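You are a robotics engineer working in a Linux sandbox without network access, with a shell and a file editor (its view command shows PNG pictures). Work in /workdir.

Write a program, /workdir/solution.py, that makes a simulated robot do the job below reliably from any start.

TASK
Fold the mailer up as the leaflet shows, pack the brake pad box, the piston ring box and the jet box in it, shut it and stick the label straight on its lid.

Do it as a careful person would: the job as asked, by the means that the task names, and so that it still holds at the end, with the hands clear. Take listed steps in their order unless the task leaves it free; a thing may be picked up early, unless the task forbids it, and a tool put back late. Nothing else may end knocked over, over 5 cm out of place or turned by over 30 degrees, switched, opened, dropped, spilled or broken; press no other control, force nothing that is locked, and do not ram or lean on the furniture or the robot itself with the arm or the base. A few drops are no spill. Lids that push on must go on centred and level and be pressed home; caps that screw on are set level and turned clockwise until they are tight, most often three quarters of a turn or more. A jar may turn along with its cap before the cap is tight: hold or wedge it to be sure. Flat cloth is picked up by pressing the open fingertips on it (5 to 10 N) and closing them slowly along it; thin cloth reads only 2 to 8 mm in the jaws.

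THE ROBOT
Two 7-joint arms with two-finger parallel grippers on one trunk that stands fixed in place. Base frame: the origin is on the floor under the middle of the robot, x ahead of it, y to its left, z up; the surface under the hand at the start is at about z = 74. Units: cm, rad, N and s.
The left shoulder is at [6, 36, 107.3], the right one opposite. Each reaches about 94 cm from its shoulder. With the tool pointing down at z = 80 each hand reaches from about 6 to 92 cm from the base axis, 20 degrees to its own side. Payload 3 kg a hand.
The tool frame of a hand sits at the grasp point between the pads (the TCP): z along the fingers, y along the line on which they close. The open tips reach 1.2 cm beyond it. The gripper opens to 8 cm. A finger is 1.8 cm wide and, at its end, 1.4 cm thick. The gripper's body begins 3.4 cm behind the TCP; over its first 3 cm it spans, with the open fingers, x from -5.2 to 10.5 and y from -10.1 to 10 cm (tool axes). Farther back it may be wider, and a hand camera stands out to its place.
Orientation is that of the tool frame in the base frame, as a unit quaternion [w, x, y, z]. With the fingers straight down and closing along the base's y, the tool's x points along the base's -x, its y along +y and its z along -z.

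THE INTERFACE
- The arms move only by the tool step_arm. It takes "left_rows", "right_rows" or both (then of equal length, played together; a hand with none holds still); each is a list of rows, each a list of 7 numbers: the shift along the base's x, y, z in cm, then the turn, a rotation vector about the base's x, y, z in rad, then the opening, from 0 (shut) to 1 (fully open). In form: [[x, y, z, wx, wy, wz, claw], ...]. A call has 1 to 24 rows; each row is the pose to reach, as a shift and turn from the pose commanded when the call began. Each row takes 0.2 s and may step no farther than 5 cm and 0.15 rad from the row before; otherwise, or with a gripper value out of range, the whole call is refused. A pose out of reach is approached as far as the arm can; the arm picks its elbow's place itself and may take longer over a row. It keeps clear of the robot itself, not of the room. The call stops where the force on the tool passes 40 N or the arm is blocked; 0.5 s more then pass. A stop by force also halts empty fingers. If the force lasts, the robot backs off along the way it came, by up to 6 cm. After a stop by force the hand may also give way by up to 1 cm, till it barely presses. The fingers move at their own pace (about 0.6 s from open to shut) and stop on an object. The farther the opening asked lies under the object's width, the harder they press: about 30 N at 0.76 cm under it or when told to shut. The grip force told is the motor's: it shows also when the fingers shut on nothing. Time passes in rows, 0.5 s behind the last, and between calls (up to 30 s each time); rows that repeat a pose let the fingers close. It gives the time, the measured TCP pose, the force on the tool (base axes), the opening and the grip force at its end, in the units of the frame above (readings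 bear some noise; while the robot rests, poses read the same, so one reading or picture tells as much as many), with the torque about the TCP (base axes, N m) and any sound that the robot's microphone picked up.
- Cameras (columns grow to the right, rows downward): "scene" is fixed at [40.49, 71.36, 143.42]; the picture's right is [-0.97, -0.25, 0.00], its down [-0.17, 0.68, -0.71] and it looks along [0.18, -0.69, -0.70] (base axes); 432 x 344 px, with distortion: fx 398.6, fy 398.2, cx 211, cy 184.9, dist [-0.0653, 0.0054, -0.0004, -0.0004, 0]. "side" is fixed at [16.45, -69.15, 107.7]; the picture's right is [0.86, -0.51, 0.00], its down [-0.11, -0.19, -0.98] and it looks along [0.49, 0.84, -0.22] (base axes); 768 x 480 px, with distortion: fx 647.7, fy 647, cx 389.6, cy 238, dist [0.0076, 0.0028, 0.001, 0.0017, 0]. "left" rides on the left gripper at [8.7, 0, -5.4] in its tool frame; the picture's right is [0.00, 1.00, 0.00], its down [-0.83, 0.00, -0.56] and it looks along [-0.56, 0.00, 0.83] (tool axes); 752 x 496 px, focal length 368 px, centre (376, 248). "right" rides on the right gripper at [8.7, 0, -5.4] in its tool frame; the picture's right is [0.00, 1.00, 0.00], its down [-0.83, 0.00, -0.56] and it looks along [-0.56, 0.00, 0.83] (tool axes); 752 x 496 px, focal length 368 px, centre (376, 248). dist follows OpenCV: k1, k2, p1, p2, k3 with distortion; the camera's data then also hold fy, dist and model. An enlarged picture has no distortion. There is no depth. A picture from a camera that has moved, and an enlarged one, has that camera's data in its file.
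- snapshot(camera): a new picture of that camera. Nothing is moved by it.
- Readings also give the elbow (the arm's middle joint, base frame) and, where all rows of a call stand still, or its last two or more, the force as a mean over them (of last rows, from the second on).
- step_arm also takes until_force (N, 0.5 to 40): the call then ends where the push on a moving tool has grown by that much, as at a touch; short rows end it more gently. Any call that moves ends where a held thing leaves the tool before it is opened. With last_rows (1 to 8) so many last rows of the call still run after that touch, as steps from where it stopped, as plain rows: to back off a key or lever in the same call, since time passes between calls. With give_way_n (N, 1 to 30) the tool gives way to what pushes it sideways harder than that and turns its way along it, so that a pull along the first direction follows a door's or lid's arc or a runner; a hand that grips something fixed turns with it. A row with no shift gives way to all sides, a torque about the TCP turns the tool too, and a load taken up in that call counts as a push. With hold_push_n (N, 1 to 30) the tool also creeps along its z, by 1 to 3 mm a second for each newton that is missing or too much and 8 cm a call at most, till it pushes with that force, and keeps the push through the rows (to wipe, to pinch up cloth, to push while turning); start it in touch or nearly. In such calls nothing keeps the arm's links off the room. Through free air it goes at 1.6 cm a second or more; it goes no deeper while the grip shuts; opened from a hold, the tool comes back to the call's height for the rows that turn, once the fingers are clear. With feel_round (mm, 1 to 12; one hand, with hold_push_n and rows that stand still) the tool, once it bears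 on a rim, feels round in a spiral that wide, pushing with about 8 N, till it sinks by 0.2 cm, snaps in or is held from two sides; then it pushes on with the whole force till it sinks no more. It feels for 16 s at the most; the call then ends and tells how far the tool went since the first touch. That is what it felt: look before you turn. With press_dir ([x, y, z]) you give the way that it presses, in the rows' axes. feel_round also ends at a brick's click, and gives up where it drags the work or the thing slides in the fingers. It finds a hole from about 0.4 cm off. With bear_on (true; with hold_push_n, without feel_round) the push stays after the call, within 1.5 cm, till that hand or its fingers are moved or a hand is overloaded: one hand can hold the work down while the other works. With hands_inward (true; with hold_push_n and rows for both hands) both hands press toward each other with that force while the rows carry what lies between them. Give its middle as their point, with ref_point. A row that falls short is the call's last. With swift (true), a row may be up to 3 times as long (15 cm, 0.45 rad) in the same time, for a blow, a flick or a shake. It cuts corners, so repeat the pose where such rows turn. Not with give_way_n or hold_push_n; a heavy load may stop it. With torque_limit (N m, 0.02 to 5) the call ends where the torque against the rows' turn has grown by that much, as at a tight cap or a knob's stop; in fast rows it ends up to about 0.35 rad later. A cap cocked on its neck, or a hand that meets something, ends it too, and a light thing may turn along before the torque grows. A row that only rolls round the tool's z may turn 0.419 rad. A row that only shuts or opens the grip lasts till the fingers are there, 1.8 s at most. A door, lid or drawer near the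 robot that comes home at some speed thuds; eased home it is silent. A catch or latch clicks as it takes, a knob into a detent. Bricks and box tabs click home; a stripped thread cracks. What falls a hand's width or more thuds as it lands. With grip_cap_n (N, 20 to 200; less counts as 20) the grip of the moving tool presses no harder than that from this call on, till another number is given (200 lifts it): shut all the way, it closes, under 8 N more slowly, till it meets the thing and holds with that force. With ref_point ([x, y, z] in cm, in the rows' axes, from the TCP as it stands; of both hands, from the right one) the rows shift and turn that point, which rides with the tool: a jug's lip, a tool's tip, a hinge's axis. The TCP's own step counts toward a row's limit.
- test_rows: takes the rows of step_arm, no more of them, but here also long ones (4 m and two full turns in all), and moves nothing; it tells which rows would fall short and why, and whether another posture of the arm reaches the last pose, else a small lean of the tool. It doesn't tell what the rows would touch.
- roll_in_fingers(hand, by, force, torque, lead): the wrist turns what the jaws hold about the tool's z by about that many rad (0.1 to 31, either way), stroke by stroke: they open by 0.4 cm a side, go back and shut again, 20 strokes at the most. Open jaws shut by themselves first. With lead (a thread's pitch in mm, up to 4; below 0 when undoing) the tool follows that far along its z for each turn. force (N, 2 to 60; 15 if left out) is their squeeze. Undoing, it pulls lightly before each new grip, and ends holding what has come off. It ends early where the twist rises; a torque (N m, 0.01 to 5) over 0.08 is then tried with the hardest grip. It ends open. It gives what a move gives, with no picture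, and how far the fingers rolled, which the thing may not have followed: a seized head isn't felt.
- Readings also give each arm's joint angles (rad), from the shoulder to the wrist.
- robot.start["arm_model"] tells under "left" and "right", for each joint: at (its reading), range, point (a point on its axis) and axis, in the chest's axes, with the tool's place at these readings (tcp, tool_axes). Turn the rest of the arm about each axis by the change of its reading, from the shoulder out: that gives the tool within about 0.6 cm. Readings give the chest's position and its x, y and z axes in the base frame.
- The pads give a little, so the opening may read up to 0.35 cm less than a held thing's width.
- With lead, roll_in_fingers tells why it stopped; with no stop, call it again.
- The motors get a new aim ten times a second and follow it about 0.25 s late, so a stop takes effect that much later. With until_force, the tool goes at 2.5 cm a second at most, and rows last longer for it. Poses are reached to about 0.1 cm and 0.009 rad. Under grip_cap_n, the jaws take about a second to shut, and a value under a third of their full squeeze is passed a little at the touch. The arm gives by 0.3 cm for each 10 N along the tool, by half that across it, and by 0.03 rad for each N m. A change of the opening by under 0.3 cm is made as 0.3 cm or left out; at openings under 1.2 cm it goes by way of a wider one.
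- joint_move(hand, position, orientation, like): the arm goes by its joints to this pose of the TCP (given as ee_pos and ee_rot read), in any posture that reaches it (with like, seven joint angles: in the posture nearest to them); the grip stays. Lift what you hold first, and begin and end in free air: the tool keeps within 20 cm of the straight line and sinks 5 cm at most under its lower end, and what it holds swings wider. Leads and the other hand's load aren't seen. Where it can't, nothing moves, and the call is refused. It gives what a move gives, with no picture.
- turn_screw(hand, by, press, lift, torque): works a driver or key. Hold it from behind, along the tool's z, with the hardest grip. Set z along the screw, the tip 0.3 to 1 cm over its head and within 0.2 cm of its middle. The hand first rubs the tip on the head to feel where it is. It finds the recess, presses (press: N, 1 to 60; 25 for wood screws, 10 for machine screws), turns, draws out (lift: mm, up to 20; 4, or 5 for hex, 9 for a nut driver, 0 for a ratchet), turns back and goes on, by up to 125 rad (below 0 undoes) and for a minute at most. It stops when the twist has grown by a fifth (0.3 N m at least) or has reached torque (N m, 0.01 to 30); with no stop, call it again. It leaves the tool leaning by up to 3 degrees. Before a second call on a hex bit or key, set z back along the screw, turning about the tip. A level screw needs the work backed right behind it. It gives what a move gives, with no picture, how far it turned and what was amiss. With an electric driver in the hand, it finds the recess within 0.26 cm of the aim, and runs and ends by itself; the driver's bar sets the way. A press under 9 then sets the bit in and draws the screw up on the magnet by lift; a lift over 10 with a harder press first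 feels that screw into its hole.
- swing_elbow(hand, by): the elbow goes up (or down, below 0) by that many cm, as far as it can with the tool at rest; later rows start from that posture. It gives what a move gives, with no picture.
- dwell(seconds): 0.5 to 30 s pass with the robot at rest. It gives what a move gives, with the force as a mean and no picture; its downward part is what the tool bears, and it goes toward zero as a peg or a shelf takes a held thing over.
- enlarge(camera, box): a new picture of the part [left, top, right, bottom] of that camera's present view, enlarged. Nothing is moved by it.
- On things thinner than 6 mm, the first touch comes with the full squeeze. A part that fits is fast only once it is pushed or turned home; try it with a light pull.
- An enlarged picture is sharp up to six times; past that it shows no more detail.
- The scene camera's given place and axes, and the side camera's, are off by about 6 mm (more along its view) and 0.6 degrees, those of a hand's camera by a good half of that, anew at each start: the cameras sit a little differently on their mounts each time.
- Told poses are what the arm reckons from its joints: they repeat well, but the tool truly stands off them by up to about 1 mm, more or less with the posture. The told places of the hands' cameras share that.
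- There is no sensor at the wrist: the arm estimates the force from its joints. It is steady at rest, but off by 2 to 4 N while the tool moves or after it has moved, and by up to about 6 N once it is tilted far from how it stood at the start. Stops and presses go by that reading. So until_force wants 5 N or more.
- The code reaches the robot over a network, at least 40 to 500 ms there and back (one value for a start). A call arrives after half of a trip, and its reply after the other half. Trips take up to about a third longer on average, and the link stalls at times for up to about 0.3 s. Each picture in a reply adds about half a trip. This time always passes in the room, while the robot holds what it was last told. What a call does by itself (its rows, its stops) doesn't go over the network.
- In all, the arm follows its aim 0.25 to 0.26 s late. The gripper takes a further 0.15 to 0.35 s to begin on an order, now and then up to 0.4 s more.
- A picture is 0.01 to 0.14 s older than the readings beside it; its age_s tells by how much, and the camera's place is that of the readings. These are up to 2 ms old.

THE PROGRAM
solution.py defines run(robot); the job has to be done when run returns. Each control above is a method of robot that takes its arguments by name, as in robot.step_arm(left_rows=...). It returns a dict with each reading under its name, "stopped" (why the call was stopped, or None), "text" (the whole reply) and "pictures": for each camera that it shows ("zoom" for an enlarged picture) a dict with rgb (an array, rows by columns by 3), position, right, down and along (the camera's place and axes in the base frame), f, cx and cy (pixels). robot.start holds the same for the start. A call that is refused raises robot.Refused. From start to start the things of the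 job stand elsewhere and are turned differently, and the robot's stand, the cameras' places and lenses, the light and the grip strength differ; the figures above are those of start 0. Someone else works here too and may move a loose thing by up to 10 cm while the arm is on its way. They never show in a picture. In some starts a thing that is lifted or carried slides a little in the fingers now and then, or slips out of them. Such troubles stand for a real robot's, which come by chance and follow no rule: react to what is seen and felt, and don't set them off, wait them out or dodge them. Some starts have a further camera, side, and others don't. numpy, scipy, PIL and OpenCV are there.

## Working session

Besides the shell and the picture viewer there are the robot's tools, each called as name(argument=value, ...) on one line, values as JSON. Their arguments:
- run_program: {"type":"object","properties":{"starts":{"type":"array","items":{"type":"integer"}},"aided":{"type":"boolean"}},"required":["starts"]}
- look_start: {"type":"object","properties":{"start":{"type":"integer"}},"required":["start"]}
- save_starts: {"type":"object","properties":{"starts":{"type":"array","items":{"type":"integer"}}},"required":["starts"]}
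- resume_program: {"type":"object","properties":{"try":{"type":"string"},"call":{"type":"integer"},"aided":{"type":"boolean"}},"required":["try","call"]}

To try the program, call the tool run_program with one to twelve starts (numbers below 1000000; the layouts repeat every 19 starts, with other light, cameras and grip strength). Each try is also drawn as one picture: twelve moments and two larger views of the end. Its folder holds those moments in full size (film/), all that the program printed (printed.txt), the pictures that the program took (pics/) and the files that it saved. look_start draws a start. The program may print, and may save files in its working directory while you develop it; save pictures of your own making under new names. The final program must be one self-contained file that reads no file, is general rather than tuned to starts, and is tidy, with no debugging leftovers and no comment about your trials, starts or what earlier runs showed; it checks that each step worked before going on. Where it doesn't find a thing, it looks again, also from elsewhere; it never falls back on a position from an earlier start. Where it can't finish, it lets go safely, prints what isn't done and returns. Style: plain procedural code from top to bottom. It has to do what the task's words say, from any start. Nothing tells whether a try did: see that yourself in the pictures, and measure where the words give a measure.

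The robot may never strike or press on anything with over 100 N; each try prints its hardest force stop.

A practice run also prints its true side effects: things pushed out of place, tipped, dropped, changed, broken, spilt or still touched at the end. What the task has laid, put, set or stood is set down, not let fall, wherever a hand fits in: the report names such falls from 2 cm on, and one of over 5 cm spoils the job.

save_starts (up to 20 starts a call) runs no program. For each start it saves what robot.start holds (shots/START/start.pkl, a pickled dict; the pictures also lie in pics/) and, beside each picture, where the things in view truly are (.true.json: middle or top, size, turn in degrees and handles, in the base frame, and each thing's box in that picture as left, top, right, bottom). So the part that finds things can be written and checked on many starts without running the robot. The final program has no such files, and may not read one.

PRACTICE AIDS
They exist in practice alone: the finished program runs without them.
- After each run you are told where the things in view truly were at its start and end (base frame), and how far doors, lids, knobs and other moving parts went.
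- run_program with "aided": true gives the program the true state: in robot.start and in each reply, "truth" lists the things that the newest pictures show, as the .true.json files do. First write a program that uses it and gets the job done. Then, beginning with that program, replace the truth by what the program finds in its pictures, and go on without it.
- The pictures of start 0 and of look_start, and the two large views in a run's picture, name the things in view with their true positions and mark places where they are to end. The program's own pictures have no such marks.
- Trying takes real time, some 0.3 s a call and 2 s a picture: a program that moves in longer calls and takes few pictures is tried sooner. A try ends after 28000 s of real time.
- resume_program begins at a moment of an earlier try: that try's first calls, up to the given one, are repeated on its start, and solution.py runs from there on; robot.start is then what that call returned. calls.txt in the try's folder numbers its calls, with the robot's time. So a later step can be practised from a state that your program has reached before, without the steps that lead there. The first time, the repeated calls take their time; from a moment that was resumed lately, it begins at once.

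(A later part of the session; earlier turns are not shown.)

```bash
cd /workdir && cat src/d_fold.py
```

```text
# ---------------------------------------------------------------- finding the blank

TABLE = 74.0
job = {}


def survey():
    """Look over the table from three pairs of places, find the blank and calibrate the cameras on it."""
    for ahead, aside in ((0, 0), (-8, 0), (6, 8), (6, -8)):
        views = []
        for place, fingers, camera in (((48, 21, 44), (sin(12), 0, -cos(12)), (-1, 0, 0)),
                                       ((44, 17, 32), -Z, Y), ((55, 19, 34), -Z, (1, 0.4, 0))):
            go({hand: (tool(vec(*place) * (1, hand, 1) + (ahead, aside, TABLE), vec(*fingers), vec(*camera) * (1, hand, 1)), 8)
                for hand in (LEFT, RIGHT)})
            views += [look(LEFT), look(RIGHT)]
        frame, _ = search_outline(views[2:], BLANK_OUTLINE, TABLE, ((0, 110), (-60, 60)), 0.4, range(-44, 45, 2))
        job["box"], share = calibrate(views, frame)
        job["edge"], contrast = find_table_edge(views, job["box"])
        note("survey", pic=False, share=share, contrast=contrast, edge=job["edge"][0, 3])
        go({hand: tool((44, 24 * hand, TABLE + 30), -Z, hand * Y) for hand in (LEFT, RIGHT)})
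        if share > 0.55:
            return
    raise Failed("the blank was not found")


def locate_label():
    """Find the label on its feeder from high up, and make sure of it from close above."""
    level, edge = TABLE + FEEDER_TOP, job["edge"][0, 3]
    for x, y in ((20, -26), (20, -40), (8, -30), (30, -18)):
        go({RIGHT: (tool((edge + x, job["box"][1, 3] + y, TABLE + 40), -Z, -X), 8)})
        frame, _ = find_label(look(RIGHT), level, ((edge + 8, edge + 48), (-62, job["box"][1, 3])))
        go({RIGHT: frame @ tool((-4, 0, 18), -Z, -X)})
        job["label"], share = find_label(look(RIGHT), level, [(middle - 14, middle + 14) for middle in frame[:2, 3]])
        note("label", pic=False, xy=job["label"][:2, 3], yaw=yaw_of(job["label"]), share=share)
        if share > 0.75:
            return
    raise Failed("the label was not found")


def folding_place():
    """Where to fold: at the table's edge, and so far left that the right hand has room in front of the feeder."""
    feeder = np.vstack([filled(job["label"], (-1.85, -6, 0), (9.95, 6, 0)), filled(job["label"], (-4.25, -3, 0), (0, 3, 0))])
    for left in np.arange(0, 8.6, 0.5):
        place = job["edge"] @ shift(HALF_DEPTH + 1.2, apply(inverse(job["edge"]), job["box"][:3, 3])[1] + left, 0)
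        x, y, _ = apply(inverse(place), feeder).T
        if np.hypot((x - 16.7).clip(0), (np.abs(y + 19) - 8).clip(0)).min() > 1.8:
            break
    job["aside"] = left
    return place


def in_box(frame):
    return job["box"] @ frame


def leave(hand, way):
    """Draw a hand off what it pressed on, and take up its measured place again."""
    go({hand: shift(*way) @ aim[hand]})
    aim[hand] = measured(hand)


def press_down(hand, target, depth):
    """Come down on a place until the fingers touch, then go on by depth."""
    go({hand: shift(0, 0, 0.9) @ target})
    aim[hand] = measured(hand)
    if move({hand: shift(0, 0, -0.6) @ target}, step=0.15, until_force=5):
        raise Failed("the fingers touched nothing")
    go({hand: shift(0, 0, -depth) @ aim[hand]})


def pinch(hand, layers, what):
    """Shut a hand on so many layers of card."""
    set_jaws(hand, 0, grip_cap_n=200)
    note("pinch " + what)
    if not -0.2 < opening(hand) - layers * CARD < 0.4:
        raise Failed(f"the fingers missed {what}")


def overhang(point):
    return -apply(inverse(job["edge"]) @ job["box"], point)[0]


def view_pose(hand):
    return in_box(tool((0, 19.5 * hand, 27), -Z, hand * Y))


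def refind_blank(hand):
    """Look at the flat blank again and take up its true place; how far that is from where it was thought to lie."""
    before, view = job["box"], look(hand)
    job["box"], share = fit_flat([view], before, BLANK_OUTLINE)
    if share < 0.5:
        window = [(middle - 48, middle + 48) for middle in before[:2, 3]]
        frame, _ = search_outline([view], BLANK_OUTLINE, TABLE, window, 0.4, range(-44, 45, 2))
        job["box"], share = max((job["box"], share), fit_flat([view], frame, BLANK_OUTLINE), key=lambda fit: fit[1])
    note("blank", pic=False, share=share)
    return np.linalg.norm(job["box"][:3, 3] - before[:3, 3])


def drag_to_edge():
    """Pull the blank forward until its front wall stands out over the table's edge; the hand stays on it."""
    first = job["first"] = LEFT if job["box"][1, 3] > 0 else RIGHT
    pin = -first
    nearer = max(0, pin * yaw_of(inverse(job["edge"]) @ job["box"]))
    spot = tool((0.8 + 0.13 * nearer, 12.0 * pin, CARD + 1.4), (-sin(28), 0, -cos(28)), -X)
    go({pin: shift(0, 0, 22) @ in_box(spot), first: view_pose(first)})
    for _ in range(3):
        go({pin: shift(0, 0, 3) @ in_box(spot), first: view_pose(first)})
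        if refind_blank(first) < 0.8:
            break
    press_down(pin, in_box(spot), 0.55)
    for _ in range(8):
        refind_blank(first)
        missing = 2.8 - overhang((-13.2, 7.5 * first, 0))
        if missing < 0.3:
            return
        way = -min(missing, 4) * job["edge"][:3, 0]
        go({pin: shift(*(1.2 * way)) @ aim[pin]}, step=0.6)
        job["box"] = shift(*(0.9 * way)) @ job["box"]
    raise Failed("the blank did not slide to the table's edge")


def front_grip(hand, depth=3.0, gap=0.0, tilt=0.0):
    """The hand on the flat front wall, in the blank's frame; tilt lifts it off that plane about the wall's edge."""
    edge = vec(-13.2, 7.2 * hand, CARD / 2)
    grip = turn(Z, -10 * hand, edge) @ tool(edge + (depth - TIP) * X + gap * Z, X, hand * Y)
    return turn(Y, tilt, edge) @ grip


def take_front_wall():
    hand = job["first"]

    def fork(angle, depth, width):
        frame = panel_pose("front", {"front": angle}) @ front_grip(hand, depth, width / 2 - CARD / 2, 60 - angle)
        return in_box(frame), width

    under = fork(0, 1.9, 8)[0]
    before = shift(*(-1.8 * job["box"][:3, 0])) @ under
    go({hand: [shift(0, 0, 16) @ before, shift(0, 0, 4) @ before]})
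    go({hand: [before, shift(0, 0, -0.3) @ under]}, step=1.0)
    go({hand: [fork(a, 1.9 + max(0, a - 25) / 20, 8) for a in range(0, 46, 5)]}, step=1.0)
    go({hand: [fork(45, 2.9, w) for w in (7, 6, 5, 4, 3, 2, 2)] + [fork(a, 3.0, 2) for a in (50, 55, 60)]}, step=1.0)
    go({hand: [(in_box(panel_pose("front", {"front": 60}) @ front_grip(hand)), 1.3)] * 2})
    pinch(hand, 1, "the front wall")
    go({hand: [in_box(panel_pose("front", {"front": a}) @ front_grip(hand)) for a in range(65, 91, 5)]})


def flipped(hand, angle, lean):
    """The hand on the front wall while the base stands on the back crease at this angle."""
    hinge = vec(HALF_DEPTH, 0, CARD / 2 + 0.15 * min(1, angle / 30))
    return in_box(turn(Y, angle, hinge) @ panel_pose("front", {"front": lean - angle}) @ front_grip(hand))


def crease_back_wall():
    hand = job["first"]
    pin = -hand
    leave(pin, (2, 0, 9))
    go({pin: (in_box(tool((6, 22 * pin, 22), -Z, -X)), 0)})
    inside = max(4.0, 37 - job["edge"][0, 3]) - HALF_DEPTH
    local = inverse(job["edge"]) @ job["box"]
    pulled = job["box"] @ shift((inside - local[0, 3]) / local[0, 0], 0, 0)
    go({hand: flipped(hand, 10, 90)})
    for job["box"] in (pulled, pulled @ turn(Z, -yaw_of(local))):
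        go({hand: flipped(hand, 10, 90)}, step=1.5, spin=0.06)
    spot = in_box(tool((28.3, 5.5 * pin, CARD + TIP + 0.2), (-sin(15), 0, -cos(15)), -X))
    go({pin: [in_box(tool((22, 13 * pin, 14), -Z, -X)), shift(0, 0, 4) @ spot]})
    press_down(pin, spot, 0.55)
    go({hand: [flipped(hand, a, 90 + a / 14) for a in range(16, 137, 8)]})
    note("flipped")
    wait(20)
    go({hand: [flipped(hand, a, 90 + a / 14) for a in range(130, 79, -10)]})
    leave(pin, (0, 0, 2))
    go({pin: [in_box(tool((25, 12 * pin, 8), -Z, -X)), in_box(tool((10, 32 * pin, 25), -Z, -X))]})
    go({hand: [flipped(hand, a, 90 + a / 14) for a in range(72, 7, -8)]})
    job["box"] = folding_place()
    go({hand: [flipped(hand, 8, 90), flipped(hand, 0, 90)]}, step=1.5)
    go({hand: [in_box(panel_pose("front", {"front": a}) @ front_grip(hand)) for a in (80, 70, 60, 52)]})
    set_jaws(hand, 3)
    go({hand: aim[hand] @ shift(0, 0, -6)})
    go({h: (view_pose(h), 8) for h in (LEFT, RIGHT)})
    job["box"], share = fit_flat([look(LEFT), look(RIGHT)], job["box"], side_outline(LEFT, RIGHT))
    note("down", share=share, aside=job["aside"])


def pin_side_wall(hand):
    spot = in_box(tool((0.7, 19.6 * hand, CARD + TIP), -Z, hand * Y))
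    go({hand: [(shift(0, 0, 14) @ spot, 7), shift(0, 0, 3) @ spot]})
    press_down(hand, spot, 0.85)


def front_push(hand, angle):
    """The hand, shut, behind the front wall at this angle."""
    tip = apply(panel_pose("front", {"front": angle}), (-HALF_DEPTH - 5.3, -2 * hand, 0))
    return in_box(tool(tip, (sin(30), 0, -cos(30)), hand * Y) @ shift(0, -hand * FINGER, -TIP))


def set_front_wall(hand):
    before = shift(*(-3 * job["box"][:3, 0])) @ front_push(hand, 32)
    go({hand: [(shift(0, 0, 14) @ before, 0), before]})
    go({hand: [front_push(hand, a) for a in range(32, 141, 6)]}, step=1.0)
    go({hand: [front_push(hand, a) for a in range(142, 159, 2)]}, step=0.3, slack=2.5)
    wait(28)
    go({hand: [front_push(hand, a) for a in range(155, 69, -5)]}, step=0.8)
    leave(hand, (0, 0, 6))
    note("set", pic=False)


def ear_fork(hand, angle):
    """The hand astride the front ear from above, with the ear at this angle."""
    crease = vec(-HALF_DEPTH - 0.2, EAR_Y * hand, 0)
    return in_box(turn(Z, -hand * angle, crease) @ tool(crease + (0, 4.0 * hand, 3.3 + TIP), -Z, -hand * Y))


def front_ear_way(hand):
    """Poses and jaw widths that lead one finger round the front ear's crease while the other backs the wall."""
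    way = []
    for angle in range(30, 161, 10):
        x = -HALF_DEPTH + 3.8 * sin(angle) - 0.15 * cos(angle) - 2.0 * np.clip((100 - angle) / 50, 0, 1)
        y = EAR_Y + 3.8 * cos(angle) + 0.15 * sin(angle) + 0.9
        backing = -HALF_DEPTH - 0.15 - 1.3 * np.clip((150 - angle) / 30, 0, 1)
        width = max(3.0 if angle < 130 else 1.3, x - backing)
        way.append((tool((x - width / 2, y * hand, 3.3 + TIP), -Z, hand * Y), width))
    return way + [(tool((-HALF_DEPTH + 0.15, 6.8 * hand, 3.3 + TIP), -Z, hand * Y), 1.3)]


def fold_front_ear(hand):
    astride = shift(*(-0.9 * job["box"][:3, 0])) @ ear_fork(hand, 0)
    go({hand: [(shift(0, 0, 9) @ astride, 5), astride]})
    go({hand: [(ear_fork(hand, 0), 1.0)] * 3})
    go({hand: [ear_fork(hand, a) for a in range(10, 141, 10)]})
    wait(3)
    go({hand: [ear_fork(hand, a) for a in range(130, 79, -10)]})
    go({hand: shift(0, 0, 5.5) @ aim[hand]})
    way = [(in_box(p), width) for p, width in front_ear_way(hand)]
    go({hand: [(shift(0, 0, 5.5) @ way[0][0], way[0][1]), way[0]]})
    go({hand: way[:8]}, step=0.6)
    go({hand: way[8:]}, step=0.3)
    pinch(hand, 2, "a front ear")
    wait(2)
    go({hand: way[-1:-10:-1]}, step=0.4)
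    go({hand: shift(*(2 * hand * job["box"][:3, 1])) @ aim[hand]})
    leave(hand, (0, 0, 9))
    note("ear set")


def from_side(hand, x, y, pitch=24):
    """A hand that comes in from its side as low as it can, with the middle between its fingertips over this place."""
    height = CARD + 0.45 + 5.17 * cos(pitch) - 5.7 * sin(pitch)
    return tool((x, y * hand, height), (0, -hand * cos(pitch), -sin(pitch)), Z) @ shift(0, 0, -TIP)


def back_ear_way(hand):
    way = [(from_side(hand, x, y, 36), width) for x, y, width in ((6.3, 16.4, 7), (6.3, 14.2, 7), (4.3, 14.2, 7), (4.0, 14.2, 6))]
    for angle in range(0, 126, 5):
        width = max(0.0, 5.2 - angle / 14)
        x = HALF_DEPTH - 4.2 * sin(angle) + 0.15 * cos(angle) - FINGER * np.clip((angle - 75) / 40, 0, 1)
        y = EAR_Y + 4.2 * cos(angle) + 0.15 * sin(angle) + 0.5
        way.append((from_side(hand, x - width / 2, y, np.interp(angle, (45, 100), (36, 24))), width))
    return way


def back_hold(hand):
    return from_side(hand, HALF_DEPTH - 0.15, 7.4)


def back_squeeze_way(hand):
    wide, middle = 5.5, 6.6
    astride = from_side(hand, middle, 7.4)
    return [(in_box(from_side(hand, middle, 15.5)), wide), (in_box(astride), wide)] + [
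        (in_box(between(astride, back_hold(hand), k / 8)), wide + (1.3 - wide) * k / 8) for k in range(1, 9)]


def fold_back_ear(hand):
    way = [(in_box(p), width) for p, width in back_ear_way(hand)]
    above = shift(*(4 * hand * job["box"][:3, 1] + 14 * Z)) @ way[0][0]
    go({hand: [(in_box(tool((-2, 24 * hand, 18), -Z, hand * Y)), 7), above, shift(0, 0, 3) @ way[0][0]]})
    go({hand: way[:2]}, step=1.0)
    go({hand: way[2:]}, step=0.6)
    wait(3)
    way = back_squeeze_way(hand)
    go({hand: [in_box(from_side(hand, 2, 11)), in_box(from_side(hand, 2, 15.5))] + way[:1] * 3}, step=1.0)
    go({hand: way[1:]}, step=0.6)
    pinch(hand, 2, "a back ear")


def release_back_wall(hand):
    way = back_squeeze_way(hand)[::-1]
    go({hand: way}, step=0.8)
    go({hand: shift(*(4 * hand * job["box"][:3, 1] + 14 * Z)) @ aim[hand]})
    aim[hand] = measured(hand)
    note("released")


def fold_ears():
    pin_side_wall(LEFT)
    set_front_wall(RIGHT)
    fold_front_ear(RIGHT)
    fold_back_ear(RIGHT)
    release_back_wall(RIGHT)
    go({RIGHT: in_box(tool((-2, -24, 18), -Z, -Y))})
    pin_side_wall(RIGHT)
    leave(LEFT, (0, 0, 14))
    fold_front_ear(LEFT)
    fold_back_ear(LEFT)
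    leave(RIGHT, (0, 0, 14))


def side_point(hand, outer, roll, along, inner):
    """A point on the outside of a side wall, measured from its top, with the outer wall and the roll at these angles."""
    first = np.interp(roll, (0, 100, 180), (0, 68, 90))
    folds = {("outer", hand): outer, ("top", hand): first, ("inner", hand): roll - first}
    if inner:
        return apply(panel_pose(("inner", hand), folds), (0, (17.61 + along) * hand, 0))
    return apply(panel_pose(("outer", hand), folds), (0, (16.92 - along) * hand, 0))


def leaning(hand, lean, tip, width, inner=False):
    """A hand that leans out to its side with its jaws across the side wall.

    tip is the end of the outer finger's pad, or with inner the far edge of the inner fingertip.
    """
    across = width / 2 + FINGER if inner else -width / 2
    return in_box(tool(tip - 0.3 * X, (0, -hand * sin(lean), -cos(lean)), -X) @ shift(0, hand * across, -TIP)), width


def raise_side_wall(hand):
    """Tip the box with the other hand, get a finger under the side wall, stand it up and begin the roll."""
    go({hand: (view_pose(hand), 8)})
    job["box"], share = fit_flat([look(hand)], job["box"], side_outline(hand))
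    note("fit", pic=False, share=share)
    level = aim[-hand]
    tipped = in_box(turn(X, 6 * hand, vec(0, -14.7 * hand, 0))) @ inverse(job["box"]) @ level
    under = leaning(hand, 45, vec(0, 22.9 * hand, 1.7), 8)[0]
    outside = shift(*(2.5 * hand * job["box"][:3, 1])) @ under
    go({hand: [shift(0, 0, 14) @ outside, shift(0, 0, 3) @ outside]})
    go({-hand: tipped}, spin=0.03)
    go({hand: [outside, under]}, step=0.8)
    way = []
    for outer in range(12, 91, 6):
        sunk = np.interp(outer, (12, 40, 90), (2.0, 2.8, 3.3))
        edge = side_point(hand, outer, outer / 9, 6.84, True)
        slant = min(45, 90 - outer * 10 / 9)
        way.append(leaning(hand, 45, edge - sunk * vec(0, hand * sin(slant), cos(slant)), 8))
    go({hand: way[:1], -hand: level}, step=0.5, spin=0.03)
    go({hand: way[1:]}, step=0.8)
    bend = [leaning(hand, 45, side_point(hand, 90, roll, 3.3, True), 8) for roll in range(15, 41, 5)]
    go({hand: bend}, step=0.4)
    wait(8)
    go({hand: bend[::-1] + way[:4:-1]})
    clear = aim[hand] @ shift(0, 0, -5)
    go({hand: [clear] + [(clear @ shift(0, 4 * hand, 0), 0)] * 4})


def roll_pose(hand, roll):
    """The hand with one fingertip on the outer wall and one on the inner."""
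    low = side_point(hand, 90, roll, np.interp(roll, (60, 100, 170), (1.2, 2.8, 3.5)), False)
    high = side_point(hand, 90, roll, np.interp(roll, (60, 100, 170), (2.2, 3.0, 3.5)), True)
    span = high - low
    return leaning(hand, np.degrees(np.arctan2(span[2], -hand * span[1])), low, np.linalg.norm(span))


def roll_side_wall(hand):
    def push(outer, roll, width):
        return leaning(hand, 45, side_point(hand, outer, roll, 3.5, True), width, inner=True)

    go({hand: push(32, 20, 0)})
    go({hand: [push(outer, 20, 0) for outer in range(35, 91, 5)] + [push(90, roll, 0) for roll in (26, 32, 38)]}, step=0.6)
    go({hand: [push(90, 38, width) for width in (1.5, 1.5, 2, 2.5, 3, 3.5, 4, 4.5, 4.5, 4.5)]})
    note("opened", pic=False)
    go({hand: [roll_pose(hand, roll) for roll in range(60, 141, 5)]}, step=0.4, spin=0.05)
    note("140")
    lock_side_wall(hand)


def astride_wall(hand, lean, reach):
    """The hand astride a rolled wall, its inner fingertip this far inside the wall's outer face."""
    off = 2.4 * sin(max(0, -lean))
    return leaning(hand, lean, vec(0.3, (HALF_WIDTH + CARD / 2 + off) * hand, 3.4), reach + off)


def lock_side_wall(hand):
    """Close on the wall with the inner finger rising, so that the tabs ride over the base, and press them home."""
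    state["sounds"] = ""
    go({hand: [astride_wall(hand, 5, 3.2), astride_wall(hand, -10, 2.9)]}, step=0.3, spin=0.04)
    note("-10", pic=False)
    closing = ((-10, 2.4), (-7.7, 1.9), (-5, 1.5), (0, 0.98))
    go({hand: [astride_wall(hand, *stop) for stop in closing for _ in range(3)]}, spin=0.04)
    note("closed", pic=False)
    go({hand: shift(0, 0, -0.95) @ aim[hand]}, step=0.12, slack=2)
    note("pressed", pic=False, clicks=state["sounds"].count("click"))
    go({hand: shift(0, 0, 0.6) @ aim[hand]})


def let_go_of_wall(hand):
    go({hand: [(None, 1.5), (None, 3.5), (None, 3.5)]})
    go({hand: shift(0, 0, 9) @ aim[hand]})
    aim[hand] = measured(hand)
    note("off", clicks=state["sounds"].count("click"))


def hold_front_wall(hand):
    grip = in_box(tool((-HALF_DEPTH - 0.1, 7.0 * hand, 5.4), -Z, hand * Y))
    go({hand: [(shift(0, 0, 8) @ grip, 4), grip]})
    go({hand: [(None, 1.3)] * 3})
    pinch(hand, 1, "the front wall")


def let_go_of_front_wall(hand):
    """Slide the mailer back by as much as it was set aside for folding, and let go of it."""
    go({hand: shift(*(-job["aside"] * job["box"][:3, 1])) @ aim[hand]}, step=0.8)
    job["box"] = job["box"] @ shift(0, -job["aside"], 0)
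    go({hand: [(None, 1.5), (None, 4), (None, 4)]})
    go({hand: [shift(0, 0, 9) @ aim[hand], park(hand)], -hand: park(-hand)})
```

```bash
cd /workdir && cat src/e_pack.py src/f_shut.py src/g_label.py src/x_exp.py src/z_dev.py
```

```text
# ---------------------------------------------------------------- packing

# Where each box goes on the mailer's floor, and how far in front of its middle it is gripped.
SLOTS = {"brake pad box": (0.2, 3.6, 0.0), "jet box": (-2.75, -2.75, -0.2), "piston ring box": (2.4, -2.9, 1.9)}


def hand_blocks(width):
    """The hand as blocks in its own frame, each as lows and highs."""
    half = width / 2
    blocks = [((-2.1, -10.1, -5), (2.1, 10.1, -3.4)), ((-3.2, -10.1, -10), (3.2, 10.1, -5)), ((3, -2.2, -9.5), (10.5, 2.2, -3.5)),
              ((-5.2, -1.7, -8.5), (0, 1.7, -4.5)), ((-5, -5, -28), (5, 5, -10))]
    for side in (1, -1):
        blocks += [((-0.9, side * half, -1.2), (0.9, side * (half + FINGER), TIP)),
                   ((-1, side * half, -3.4), (1, side * (half + 2.4), -1.2))]
    return np.sort(np.array(blocks, float), 1)


def clearance(frame, width, points):
    blocks = hand_blocks(width)
    outside = np.abs(apply(inverse(frame), points)[:, None] - blocks.mean(1)) - (blocks[:, 1] - blocks[:, 0]) / 2
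    return float((np.linalg.norm(outside.clip(0), axis=2) + outside.max(2).clip(None, 0)).min())


def filled(frame, low, high, spacing=0.7):
    axes = [np.linspace(a, b, int((b - a) / spacing) + 2) for a, b in zip(low, high)]
    return apply(frame, np.stack(np.meshgrid(*axes), -1).reshape(-1, 3))


def leaflet_points(view):
    """Points in the leaflet, which shows as a large pale patch at the back and leans away from its foot."""
    level, cell = job["box"][2, 3], 0.5
    xs, ys = job["edge"][0, 3] + np.arange(30, 62, cell), np.arange(-20, 60, cell)
    redder, greener, brighter = colours(view, wood_colour(view))
    pale, seen = plan_view({**view, "pale": np.float32((redder + greener < -0.2) & (brighter > 0.6))}, "pale", shift(0, 0, level), xs, ys)
    count, parts, sizes, _ = cv2.connectedComponentsWithStats(np.uint8(seen & (pale > 0.5)))
    wide = [k for k in range(1, count) if sizes[k, cv2.CC_STAT_WIDTH] * cell > 14]
    rows, columns = np.nonzero(np.isin(parts, wide))
    feet = [(xs[rows[columns == column].min()], ys[column]) for column in np.unique(columns)]
    points = [(x + 0.25 * height + back, y, level + height) for x, y in feet for height in range(1, 30, 2) for back in (0, 2, 4)]
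    return np.array(points).reshape(-1, 3)


def obstacles(name, boxes, leaflet):
    points = [leaflet, filled(job["box"], (-6.3, -10, 0), (6.3, 10, RIM), 1.2), filled(job["box"], (5.5, -14.9, 7), (8.5, 14.9, 26), 1.2)]
    return np.vstack(points + [filled(frame, *corners(CARTONS[other])[[0, 6]]) for other, frame in boxes.items() if other != name])


def carton_grip(name, frame):
    """The hand on a box, so high that the box hangs well below the fingertips."""
    return frame @ tool((-SLOTS[name][2], 0, CARTONS[name][2] - 0.85 + TIP), -Z, -X)


def open_for(name):
    return CARTONS[name][1] + 1.2


def best_grip(name, boxes, leaflet):
    """Of the ways round in which a box fits its slot, the one that leaves the hand most room."""
    points, choices = obstacles(name, boxes, leaflet), []
    for angle in range(0, 360, 90 if CARTONS[name][0] == CARTONS[name][1] else 180):
        frame = boxes[name] @ turn(Z, angle)
        roll = np.degrees(attitude(carton_grip(name, frame))[2])
        room = min(clearance(shift(0, 0, up) @ carton_grip(name, frame), open_for(name), points) for up in (0, 4, 8))
        if -100 < roll < 160:
            choices.append((min(room, 1.2) - abs(roll) / 900, frame))
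    return max(choices, key=lambda choice: choice[0])


def park(hand):
    return in_box(tool((-2, 27 * hand, 24), -Z, hand * Y)), 8


def look_into_mailer(hand):
    """Look at the folded mailer from above, take up its true place and give the picture."""
    for reach in (3, 11, 11, 11):
        go({hand: in_box(tool((-4, 2 * hand, 30), (-sin(10), 0, -cos(10)), -X))})
        view = look(hand)
        frame, share = find_mailer(view, job["box"], reach)
        if share > 0.6:
            moved = np.linalg.norm(frame[:3, 3] - job["box"][:3, 3])
            job["box"] = frame
            if moved < 2.5:
                return view
    raise Failed("the folded mailer was not found")


def in_mailer(place):
    return bool(np.all(np.abs(apply(inverse(job["box"]), place)[:2]) < (HALF_DEPTH, HALF_WIDTH)))


def find_cartons(names):
    """Look over the table beside the mailer, from several places if need be, for the boxes and the leaflet."""
    level, found, leaflet = job["box"][2, 3], {}, []

    def wanted(place):
        return not in_mailer(place) and 0 < place[0] - job["edge"][0, 3] < 56 and place[1] > job["box"][1, 3] - 15

    for x, y in ((11, 24), (0, 30), (18, 10), (18, 36)):
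        go({LEFT: (in_box(tool((x, y, 40), -Z, -X)), 8)})
        view = look(LEFT)
        leaflet.append(leaflet_points(view))
        for name in names:
            fit = None if name in found else find_block(view, name, CARTONS[name], level, wanted)
            if fit and fit[1] < 0.35:
                found[name] = fit[0]
        if len(found) == len(names):
            break
    return found, np.vstack(leaflet)


def pick_carton(name, boxes, leaflet):
    """Look at a box closely and take it; whether the hand holds it."""
    level = job["box"][2, 3]
    grip = carton_grip(name, best_grip(name, boxes, leaflet)[1])
    go({LEFT: [shift(0, 0, 28) @ grip, shift(0, 0, 12) @ grip]})
    for _ in range(2):
        fit = find_block(look(LEFT), name, CARTONS[name], level, lambda place: np.linalg.norm(place - boxes[name][:3, 3]) < 4)
        if not fit or fit[1] > 0.35:
            go({LEFT: shift(0, 0, 16) @ aim[LEFT]})
            return False
        boxes[name] = fit[0]
        grip = carton_grip(name, best_grip(name, boxes, leaflet)[1])
        go({LEFT: (shift(0, 0, 5) @ grip, 8)})
    note("hover", pic=False, xy=fit[0][:2, 3], yaw=yaw_of(fit[0]), misfit=fit[1])
    go({LEFT: (shift(0, 0, 1.6) @ grip, open_for(name))})
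    if move({LEFT: grip}, step=0.4, until_force=8):
        set_jaws(LEFT, 0, grip_cap_n=20)
    for height in (4, 28):
        move({LEFT: shift(0, 0, height) @ grip}, step=height / 7 + 0.5, carrying=True)
    return holds(name)


def holds(name):
    return abs(opening(LEFT) - CARTONS[name][1]) < 0.6


def place_carton(name, push):
    """Lower the held box into its slot, leaning so that the hand's body dips between the walls, and push it back."""
    x, y, _ = SLOTS[name]
    look_into_mailer(LEFT)
    if not holds(name):
        return
    frame = shift(x, y, CARD + 1.15) @ turn(X, 9 * np.sign(y))
    grip = in_box(carton_grip(name, frame))
    back = -1.5 * job["box"][:3, 0]
    go({LEFT: [shift(*(back + 22 * Z)) @ grip, shift(*(back + 9 * Z)) @ grip, shift(0, 0, 7) @ grip]}, step=3)
    move({LEFT: grip}, step=0.5, until_force=8)
    go({LEFT: shift(*(push * job["box"][:3, 0])) @ aim[LEFT]}, step=0.2)
    note("lowered")
    set_jaws(LEFT, CARTONS[name][1] + 0.6)
    go({LEFT: [shift(0, 0, 7) @ aim[LEFT], shift(*(back + 9 * Z)) @ grip]}, step=1.5)


def pack():
    """Put the boxes in one by one, in their order where there is room to grip them, until all are seen inside."""
    missing = list(CARTONS)
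    for _ in range(8):
        boxes, leaflet = find_cartons(missing)
        if not boxes:
            break
        name = max((name for name in CARTONS if name in boxes), key=lambda name: min(0.1, best_grip(name, boxes, leaflet)[0]))
        note("chosen", pic=False, room=best_grip(name, boxes, leaflet)[0], leaf=len(leaflet))
        if pick_carton(name, boxes, leaflet):
            place_carton(name, 0.9 if missing == ["jet box"] else 0)
        set_jaws(LEFT, jaws[LEFT] or 8)
        view = look_into_mailer(LEFT)
        missing = [name for name in CARTONS if not find_block(view, name, CARTONS[name], job["box"][2, 3] + CARD, in_mailer)]
        if not missing:
            go({LEFT: park(LEFT)})
            return
    raise Failed("not packed: the " + " and the ".join(missing))


# ---------------------------------------------------------------- shutting

LID_AT = 6.4


def hold_side_wall(hand):
    """Pinch a side wall so near the lid that the back of the hand keeps the lid upright."""
    grip = in_box(tool((0.6, 9.5 * hand, 5.4), -Z, -X))
    over = shift(*(-2 * job["box"][:3, 0])) @ grip
    go({hand: [(shift(0, 0, 16) @ over, 3.5), shift(0, 0, 5) @ over, grip]})
    go({hand: [(None, 1.8)] * 3})
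    pinch(hand, 3, "a side wall")


def beside_lid(hand, front, rear, y):
    """A hand that comes in level from its side, with its pads at these places along the mailer."""
    return in_box(tool(((front + rear) / 2, y * hand, 13.6), (0, -hand * cos(8), -sin(8)), Z) @ shift(0, 0, -TIP)), rear - front


def wing_way(hand):
    """One finger leads the wing round its crease while the other stays behind the lid."""
    way = []
    for angle in range(0, 161, 5):
        radius = np.interp(angle, (60, 130), (4.2, 2.9))
        front = LID_AT - radius * sin(angle) + 0.15 * cos(angle) + FINGER * np.clip((100 - angle) / 25, 0, 1)
        rear = max(front + 1.3, LID_AT + np.interp(angle, (110, 150), (1.4, 0.2)))
        way.append(beside_lid(hand, front, rear, WING_Y + radius * cos(angle) + 0.15 * sin(angle)))
    return way


def fold_wing(hand):
    outside, behind = (beside_lid(hand, 9.0, 10.3, y) for y in (18, 12.9))
    go({hand: [park(hand), (shift(*(4 * hand * job["box"][:3, 1] + 6 * Z)) @ outside[0], 1.3), outside]})
    go({hand: behind}, step=2)
    way = wing_way(hand)
    go({hand: way[:19]}, step=0.5)
    go({hand: way[19:]}, step=0.25)
    go({hand: beside_lid(hand, LID_AT - 0.8, LID_AT + 0.5, 6.0)})
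    pinch(hand, 2, "a wing")


def release_wing(hand):
    go({hand: wing_way(hand)[:17:-1]}, step=0.4)
    go({hand: shift(*(5 * hand * job["box"][:3, 1])) @ aim[hand]}, step=1.5)
    go({hand: [shift(*(6 * hand * job["box"][:3, 1] + 8 * Z)) @ aim[hand], park(hand)]})
    note("wing set")


def lid_frame(lid):
    """The lid's frame when it has come this far from upright: x runs to the flap's crease, z out of its inner face."""
    return turn(Y, -lid, vec(HALF_DEPTH + 0.1, 0, 7.26)) @ shift(HALF_DEPTH + 0.15, 0, 7.26) @ turn(Y, -89)


def over_flap(hand, lid, flap, room=0.0, radius=4.2):
    """The hand across the flap's crease: one fingertip on the flap, the other this far off the lid."""
    across, along = vec(sin(33), 0, cos(33)), vec(-cos(33), 0, sin(33))
    touch = vec(12 + radius * cos(flap) + 0.15 * sin(flap), 2 * hand, radius * sin(flap) - 0.15 * cos(flap))
    pad = touch - across * FINGER * np.clip((65 - flap) / 20, 0, 1)
    width = max(1.3, (pad[2] + 0.15 + room) / cos(33))
    return in_box(lid_frame(lid) @ tool(pad - across * width / 2, along, hand * Y) @ shift(0, 0, -TIP)), width


def fold_flap(hand):
    behind = shift(*(1.5 * job["box"][:3, 0])) @ over_flap(hand, 0, 0)[0]
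    go({hand: [(in_box(tool((-1, 18 * hand, 31), -Z, hand * Y)), 1.3), shift(0, 0, 7) @ behind, behind]})
    go({hand: [over_flap(hand, 0, flap, 1.5) for flap in range(0, 91, 5)]}, step=0.4)
    go({hand: [over_flap(hand, 0, flap, room) for flap, room in ((96, 1.5), (102, 1.2), (108, 0.8), (110, 0.4), (110, 0.2), (110, 0.2))]}, step=0.3)
    note("flap 110")


def lower_lid(hand):
    go({hand: [over_flap(hand, lid, 117, -0.2) for lid in range(2, 59, 2)]}, step=0.4)
    note("lid 58")
    go({hand: [over_flap(hand, lid, 117, -0.2) for lid in range(60, 67, 2)]}, step=0.4)
    note("lid 66")


def on_lid(hand, lid, tilt, width, radius=8.4):
    """The hand with its rear fingertip on the lid and the other out in front of it."""
    tip = apply(lid_frame(lid), (radius, 2 * hand, -CARD / 2))
    return in_box(tool(tip, (sin(tilt), 0, -cos(tilt)), hand * Y) @ shift(0, -hand * width / 2, -TIP)), width


def push_lid_down(hand):
    go({hand: [on_lid(hand, 67, 20, 5.0), on_lid(hand, 69, 10, 5.5), on_lid(hand, 72, 0, 6.2)]}, step=0.4, spin=0.05)
    go({hand: [on_lid(hand, lid, 0, 6.2) for lid in range(74, 87, 2)]}, step=0.3)
    move({hand: shift(0, 0, -1.5) @ aim[hand]}, step=0.1, until_force=12)
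    note("lid down", z=aim[hand][2, 3] - TIP - 74)
    wait(3)
    go({hand: shift(0, 0, 6) @ aim[hand]}, step=1)
    wait(1)
    note("lid free")
    go({hand: shift(0, 0, 8) @ aim[hand]})


# ---------------------------------------------------------------- the label

PINCH, PITCH = 1.5, 30


def label_grip(tip, width=0.0, pitch=PITCH):
    """The right hand pointing along the label and a little down, with its lower pad's end at this point."""
    return tool(tip, (cos(pitch), 0, -sin(pitch)), -Y) @ shift(0, -width / 2, -TIP)


def take_label():
    """Get a finger under the label's free end, lift and pinch that end, and peel the label off."""
    def at(x, z, width):
        return job["label"] @ label_grip(vec(x - LABEL[0] / 2, 0, z), width), width

    go({RIGHT: [at(-4, 12, 4), at(-2, 1.5, 4), at(-1.5, -1.3, 4)]}, step=2)
    go({RIGHT: at(PINCH, -1.3, 4)}, step=0.6)
    go({RIGHT: [at(PINCH, -0.6, 4), at(PINCH + 0.25, 0.9, 4)]}, step=0.3)
    go({RIGHT: [at(PINCH + 0.25, 0.9, width) for width in (3.5, 3, 2.5, 2, 1.5, 1, 0.5, 0, 0, 0)]})
    go({RIGHT: at(PINCH + 1.2, 4.5, 0)}, step=0.3)
    go({RIGHT: at(PINCH + 1.2, 12.0, 0)}, step=1.5)


def label_place():
    return in_box(shift(0.1, -2, 7.15))


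def on_label(x, width):
    """The left hand with both fingertips on the label, leaning away from the right hand."""
    return label_place() @ tool((x, 0, 0), (-sin(8), 0, -cos(8)), X) @ shift(0, 0, -TIP), width


def lay_label():
    def at(x, z, width=0):
        return label_place() @ label_grip(vec(x + PINCH - LABEL[0] / 2, 0, z), width), width

    go({RIGHT: [at(1.2, 13), at(1.2, 6)]}, step=2.5)
    go({RIGHT: [at(1.2, 4.0), at(0.6, 2.9), at(0.1, 1.6)]}, step=0.35)
    spot, width = on_label(3.0, 1.5)
    over = [(in_box(tool((10, 14, 22), -Z, X + Y)), width), shift(0, 0, 8) @ spot @ shift(3, 0, 0)]
    go({LEFT: over + [shift(0, 0, 2) @ spot]})
    press_down(LEFT, spot, 0.35)
    note("label pinned", at=(0, -2, 8), r=10)
    go({RIGHT: [at(0.1, 1.6, width) for width in (0.5, 1, 1.5, 2, 2, 2)]})
    go({RIGHT: at(-1.5, 1.6, 2)}, step=0.15)
    go({RIGHT: at(-4, 1.6, 2)}, step=0.4)
    leave(LEFT, (0, 0, 2))
    go({LEFT: over[::-1]})
    go({RIGHT: [at(-4, 10, 2), park(RIGHT)]})


def press_label():
    """Press the label on all over, from its far end to its near end."""
    for x in (2.9, 0, -2.9):
        for width in (0, 2.8):
            spot = label_place() @ tool((x, 0, TIP + 0.03 * x), -Z, -X)
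            go({LEFT: [(shift(0, 0, 2.5 if x < 2 or width else 8) @ spot, width)] * 3})
            press_down(LEFT, spot, 0.35)
            wait(1)
            note("pressed", pic=False)
            leave(LEFT, (0, 0, 2.5))


def check_label():
    go({LEFT: (shift(0, 0, 8) @ aim[LEFT], 8)})
    view = look_into_mailer(LEFT)
    window = [(middle - 14, middle + 14) for middle in job["box"][:2, 3]]
    frame, share = find_label(view, TABLE + 7.2, window)
    local = inverse(job["box"]) @ frame
    note("label on lid", at=(0, -2, 8), r=12, xy=local[:2, 3], yaw=yaw_of(local), share=share)
    go({LEFT: park(LEFT)})


def lock_test(hand):
    def nt(tag): note(tag, pic=False, clicks=state["sounds"].count("click"), z=measured(hand)[2, 3] - TIP - 74)
    state["sounds"] = ""
    aim[hand] = measured(hand)
    for k in range(6):
        go({hand: shift(0, 0, -0.22) @ aim[hand]}, step=0.12, slack=2); nt("down")
        if force(hand)[2] > 26 or "click" in state["sounds"]: break
    go({hand: [(None, 0.95)] * 5}, slack=2); nt("0.95")
    go({hand: [(None, 1.3)] * 5}, slack=2); nt("1.3")
    go({hand: shift(0, 0, 1.2) @ aim[hand]}); nt("up")
    let_go_of_wall(hand)


# ---------------------------------------------------------------- dev only
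import pickle, base64, zlib, traceback
np.set_printoptions(precision=1, suppress=True, linewidth=200)
_print = print
def print(*a):
    with open("log.txt", "a") as f: _print(*a, file=f)
    if str(a[0]).startswith(("FAILED", "Not", "DONE")) or DEV.get("loud"): _print(*a)
DEV = {"n": 0, "ims": [], "cams": {}}
ABBR = {"front wall": "F", "back wall": "B", "lid": "lid", "tuck flap": "flap"}
for _s in ("left", "right"):
    for _k, _v in (("front ear", "fe"), ("back ear", "be"), ("outer wall", "o"), ("wall top", "t"), ("inner wall", "i"), ("lid wing", "w")):
        ABBR[_s + " " + _k] = _s[0].upper() + _v


class Counter:
    def __init__(self, robot): self.r = robot; self.Refused = robot.Refused; self.start = robot.start
    def __getattr__(self, name):
        def call(**kw):
            out = getattr(self.r, name)(**kw); DEV["n"] += 1
            if name in ("step_arm", "joint_move", "swing_elbow"):
                with open("joints.txt", "a") as f:
                    _print(DEV["n"], traceback.extract_stack()[-4].name, *np.round(np.concatenate([out[h + k] for h in ("left", "right") for k in ("_joint angles", "_ee_pos", "_ee_rot")]), 3).tolist(), file=f)
                lines = [l for l in out["text"].split("\n") if l and not l.startswith(("clock", "left_", "right_", "chest", "left joints", "right joints", "truth"))]
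                t = " ".join(lines)
                if (out["stopped"] and "until_force" not in kw) or any(w in t for w in ("short", "sound", "heard", "click", "thud")):
                    print("  #%d" % DEV["n"], (out["stopped"] or "")[:70], t.replace(out["stopped"] or "@", "").replace("; the commanded pose is now the measured one", "")[:200])
            return out
        return call


def note(tag, pic=True, at=(0, 0, 7), r=22, **kw):
    if not DEV.get("notes", True): return
    robot = state["robot"]; name = DEV.get("cam", "side")
    c = DEV["cams"].get(name) or DEV["cams"]["scene"]; name = name if name in DEV["cams"] else "scene"
    p = apply(job["box"], at) - c["position"]; z = p @ c["along"]
    u = vec(c["cx"] + c["f"] * (p @ c["right"]) / z, c["cy"] + c["f"] * (p @ c["down"]) / z); s = r * c["f"] / z
    H, W = c["size"]; b = [max(0, u[0] - s), max(0, u[1] - s * .68), min(W, u[0] + s), min(H, u[1] + s * .68)]
    o = robot.enlarge(camera=name, box=[int(x) for x in b]); tr = o.get("truth", []); DEV["truth"] = {t["name"]: t for t in tr}
    txt = " ".join("%s=%.0f" % (ABBR.get(t["name"][7:], t["name"]), t["now"]) for t in sorted(tr, key=lambda t: t["name"]) if abs(t.get("now", 0)) > 1.5)
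    txt = " ".join(w for w in txt.split() if w not in ("Li=98", "Ri=98", "Lo=90", "Ro=90", "Lt=81", "Rt=81", "Lbe=90", "Rbe=90", "Lfe=90", "Rfe=90", "F=90"))
    m = DEV["truth"].get("mailer")
    if m: txt += " M=%s" % np.array([*apply(inverse(job["box"]), m["centre"]), wrap(m["yaw"] + 90 - yaw_of(job["box"]), 180), m["tilt"]])
    if m and DEV.get("boxes"):
        F = upright(*m["centre"][:2], 74, yaw_of(job["box"]) + wrap(m["yaw"] + 90 - yaw_of(job["box"]), 180))
        txt += " " + " ".join("%s%s" % (k[0], np.round(apply(inverse(F), DEV["truth"][k]["centre"]), 2).tolist()) for k in CARTONS if k in DEV["truth"] and in_mailer(DEV["truth"][k]["centre"]))
    print("[%d] %s: %s | L%s %.2f R%s %.2f" % (DEV["n"], tag, txt, np.round(force(LEFT)).astype(int), opening(LEFT), np.round(force(RIGHT)).astype(int), opening(RIGHT)),
          *["%s=%s" % (k, np.round(v, 2)) for k, v in kw.items()])
    save_ck(str(DEV["n"]))
    if pic:
        im = cv2.resize(np.ascontiguousarray(o["pictures"]["zoom"]["rgb"][:, :, ::-1]), (440, 300), interpolation=cv2.INTER_AREA)
        cv2.putText(im, "%d %s" % (DEV["n"], tag), (4, 16), 0, 0.55, (0, 255, 255), 1, cv2.LINE_AA)
        DEV["ims"].append(im); k = (len(DEV["ims"]) - 1) // 9; I = DEV["ims"][k * 9:]; I = I + [I[0] * 0] * (-len(I) % 3)
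        cv2.imwrite("m%d.jpg" % k, np.vstack([np.hstack(I[i:i + 3]) for i in range(0, len(I), 3)]))


def run(robot):
    if RESUME:
        ck = pickle.loads(zlib.decompress(base64.b64decode(RESUME)))
        DEV.update(n=ck["n"], cams=ck["cams"]); begin(Counter(robot))
        job.update(ck["job"]); mount.update(ck["mount"]); aim.update(ck["aim"]); jaws.update(ck["jaws"])
    else:
        for k in ("side", "scene"):
            p = robot.start["pictures"].get(k)
            if p: DEV["cams"][k] = {**{q: np.array(p[q], float) for q in ("position", "right", "down", "along", "f", "cx", "cy")}, "size": p["rgb"].shape[:2]}
        begin(Counter(robot))
    DEV.update(OPTS)
    for name in STAGES:
        try: eval(name if "(" in name else name + "()")
        except (Failed, robot.Refused) as e:
            print("FAILED in", name, e, [f.lineno for f in traceback.extract_tb(e.__traceback__)][2:]); DEV["notes"] = True; note("failed"); return
        save_ck("".join(ch for ch in name.replace(" ", "2") if ch.isalnum() or ch in "_-"))


    print("DONE", DEV["n"])


def save_ck(name):
    pickle.dump(dict(n=DEV["n"], cams=DEV["cams"], job={k: v for k, v in job.items() if k != "survey"}, mount=mount, aim=aim, jaws=jaws), open("ck_%s.pkl" % name, "wb"))


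def arms(tag=""):
    r = state["reply"]
    print(tag, *["%s j%s e%s f%s" % (n[0], np.round(r[n + "_joint angles"], 2).tolist(), np.round(r[n + "_elbow"]).astype(int), np.round(r[n + "_contact_force"]).astype(int)) for n in ("left", "right")])
```

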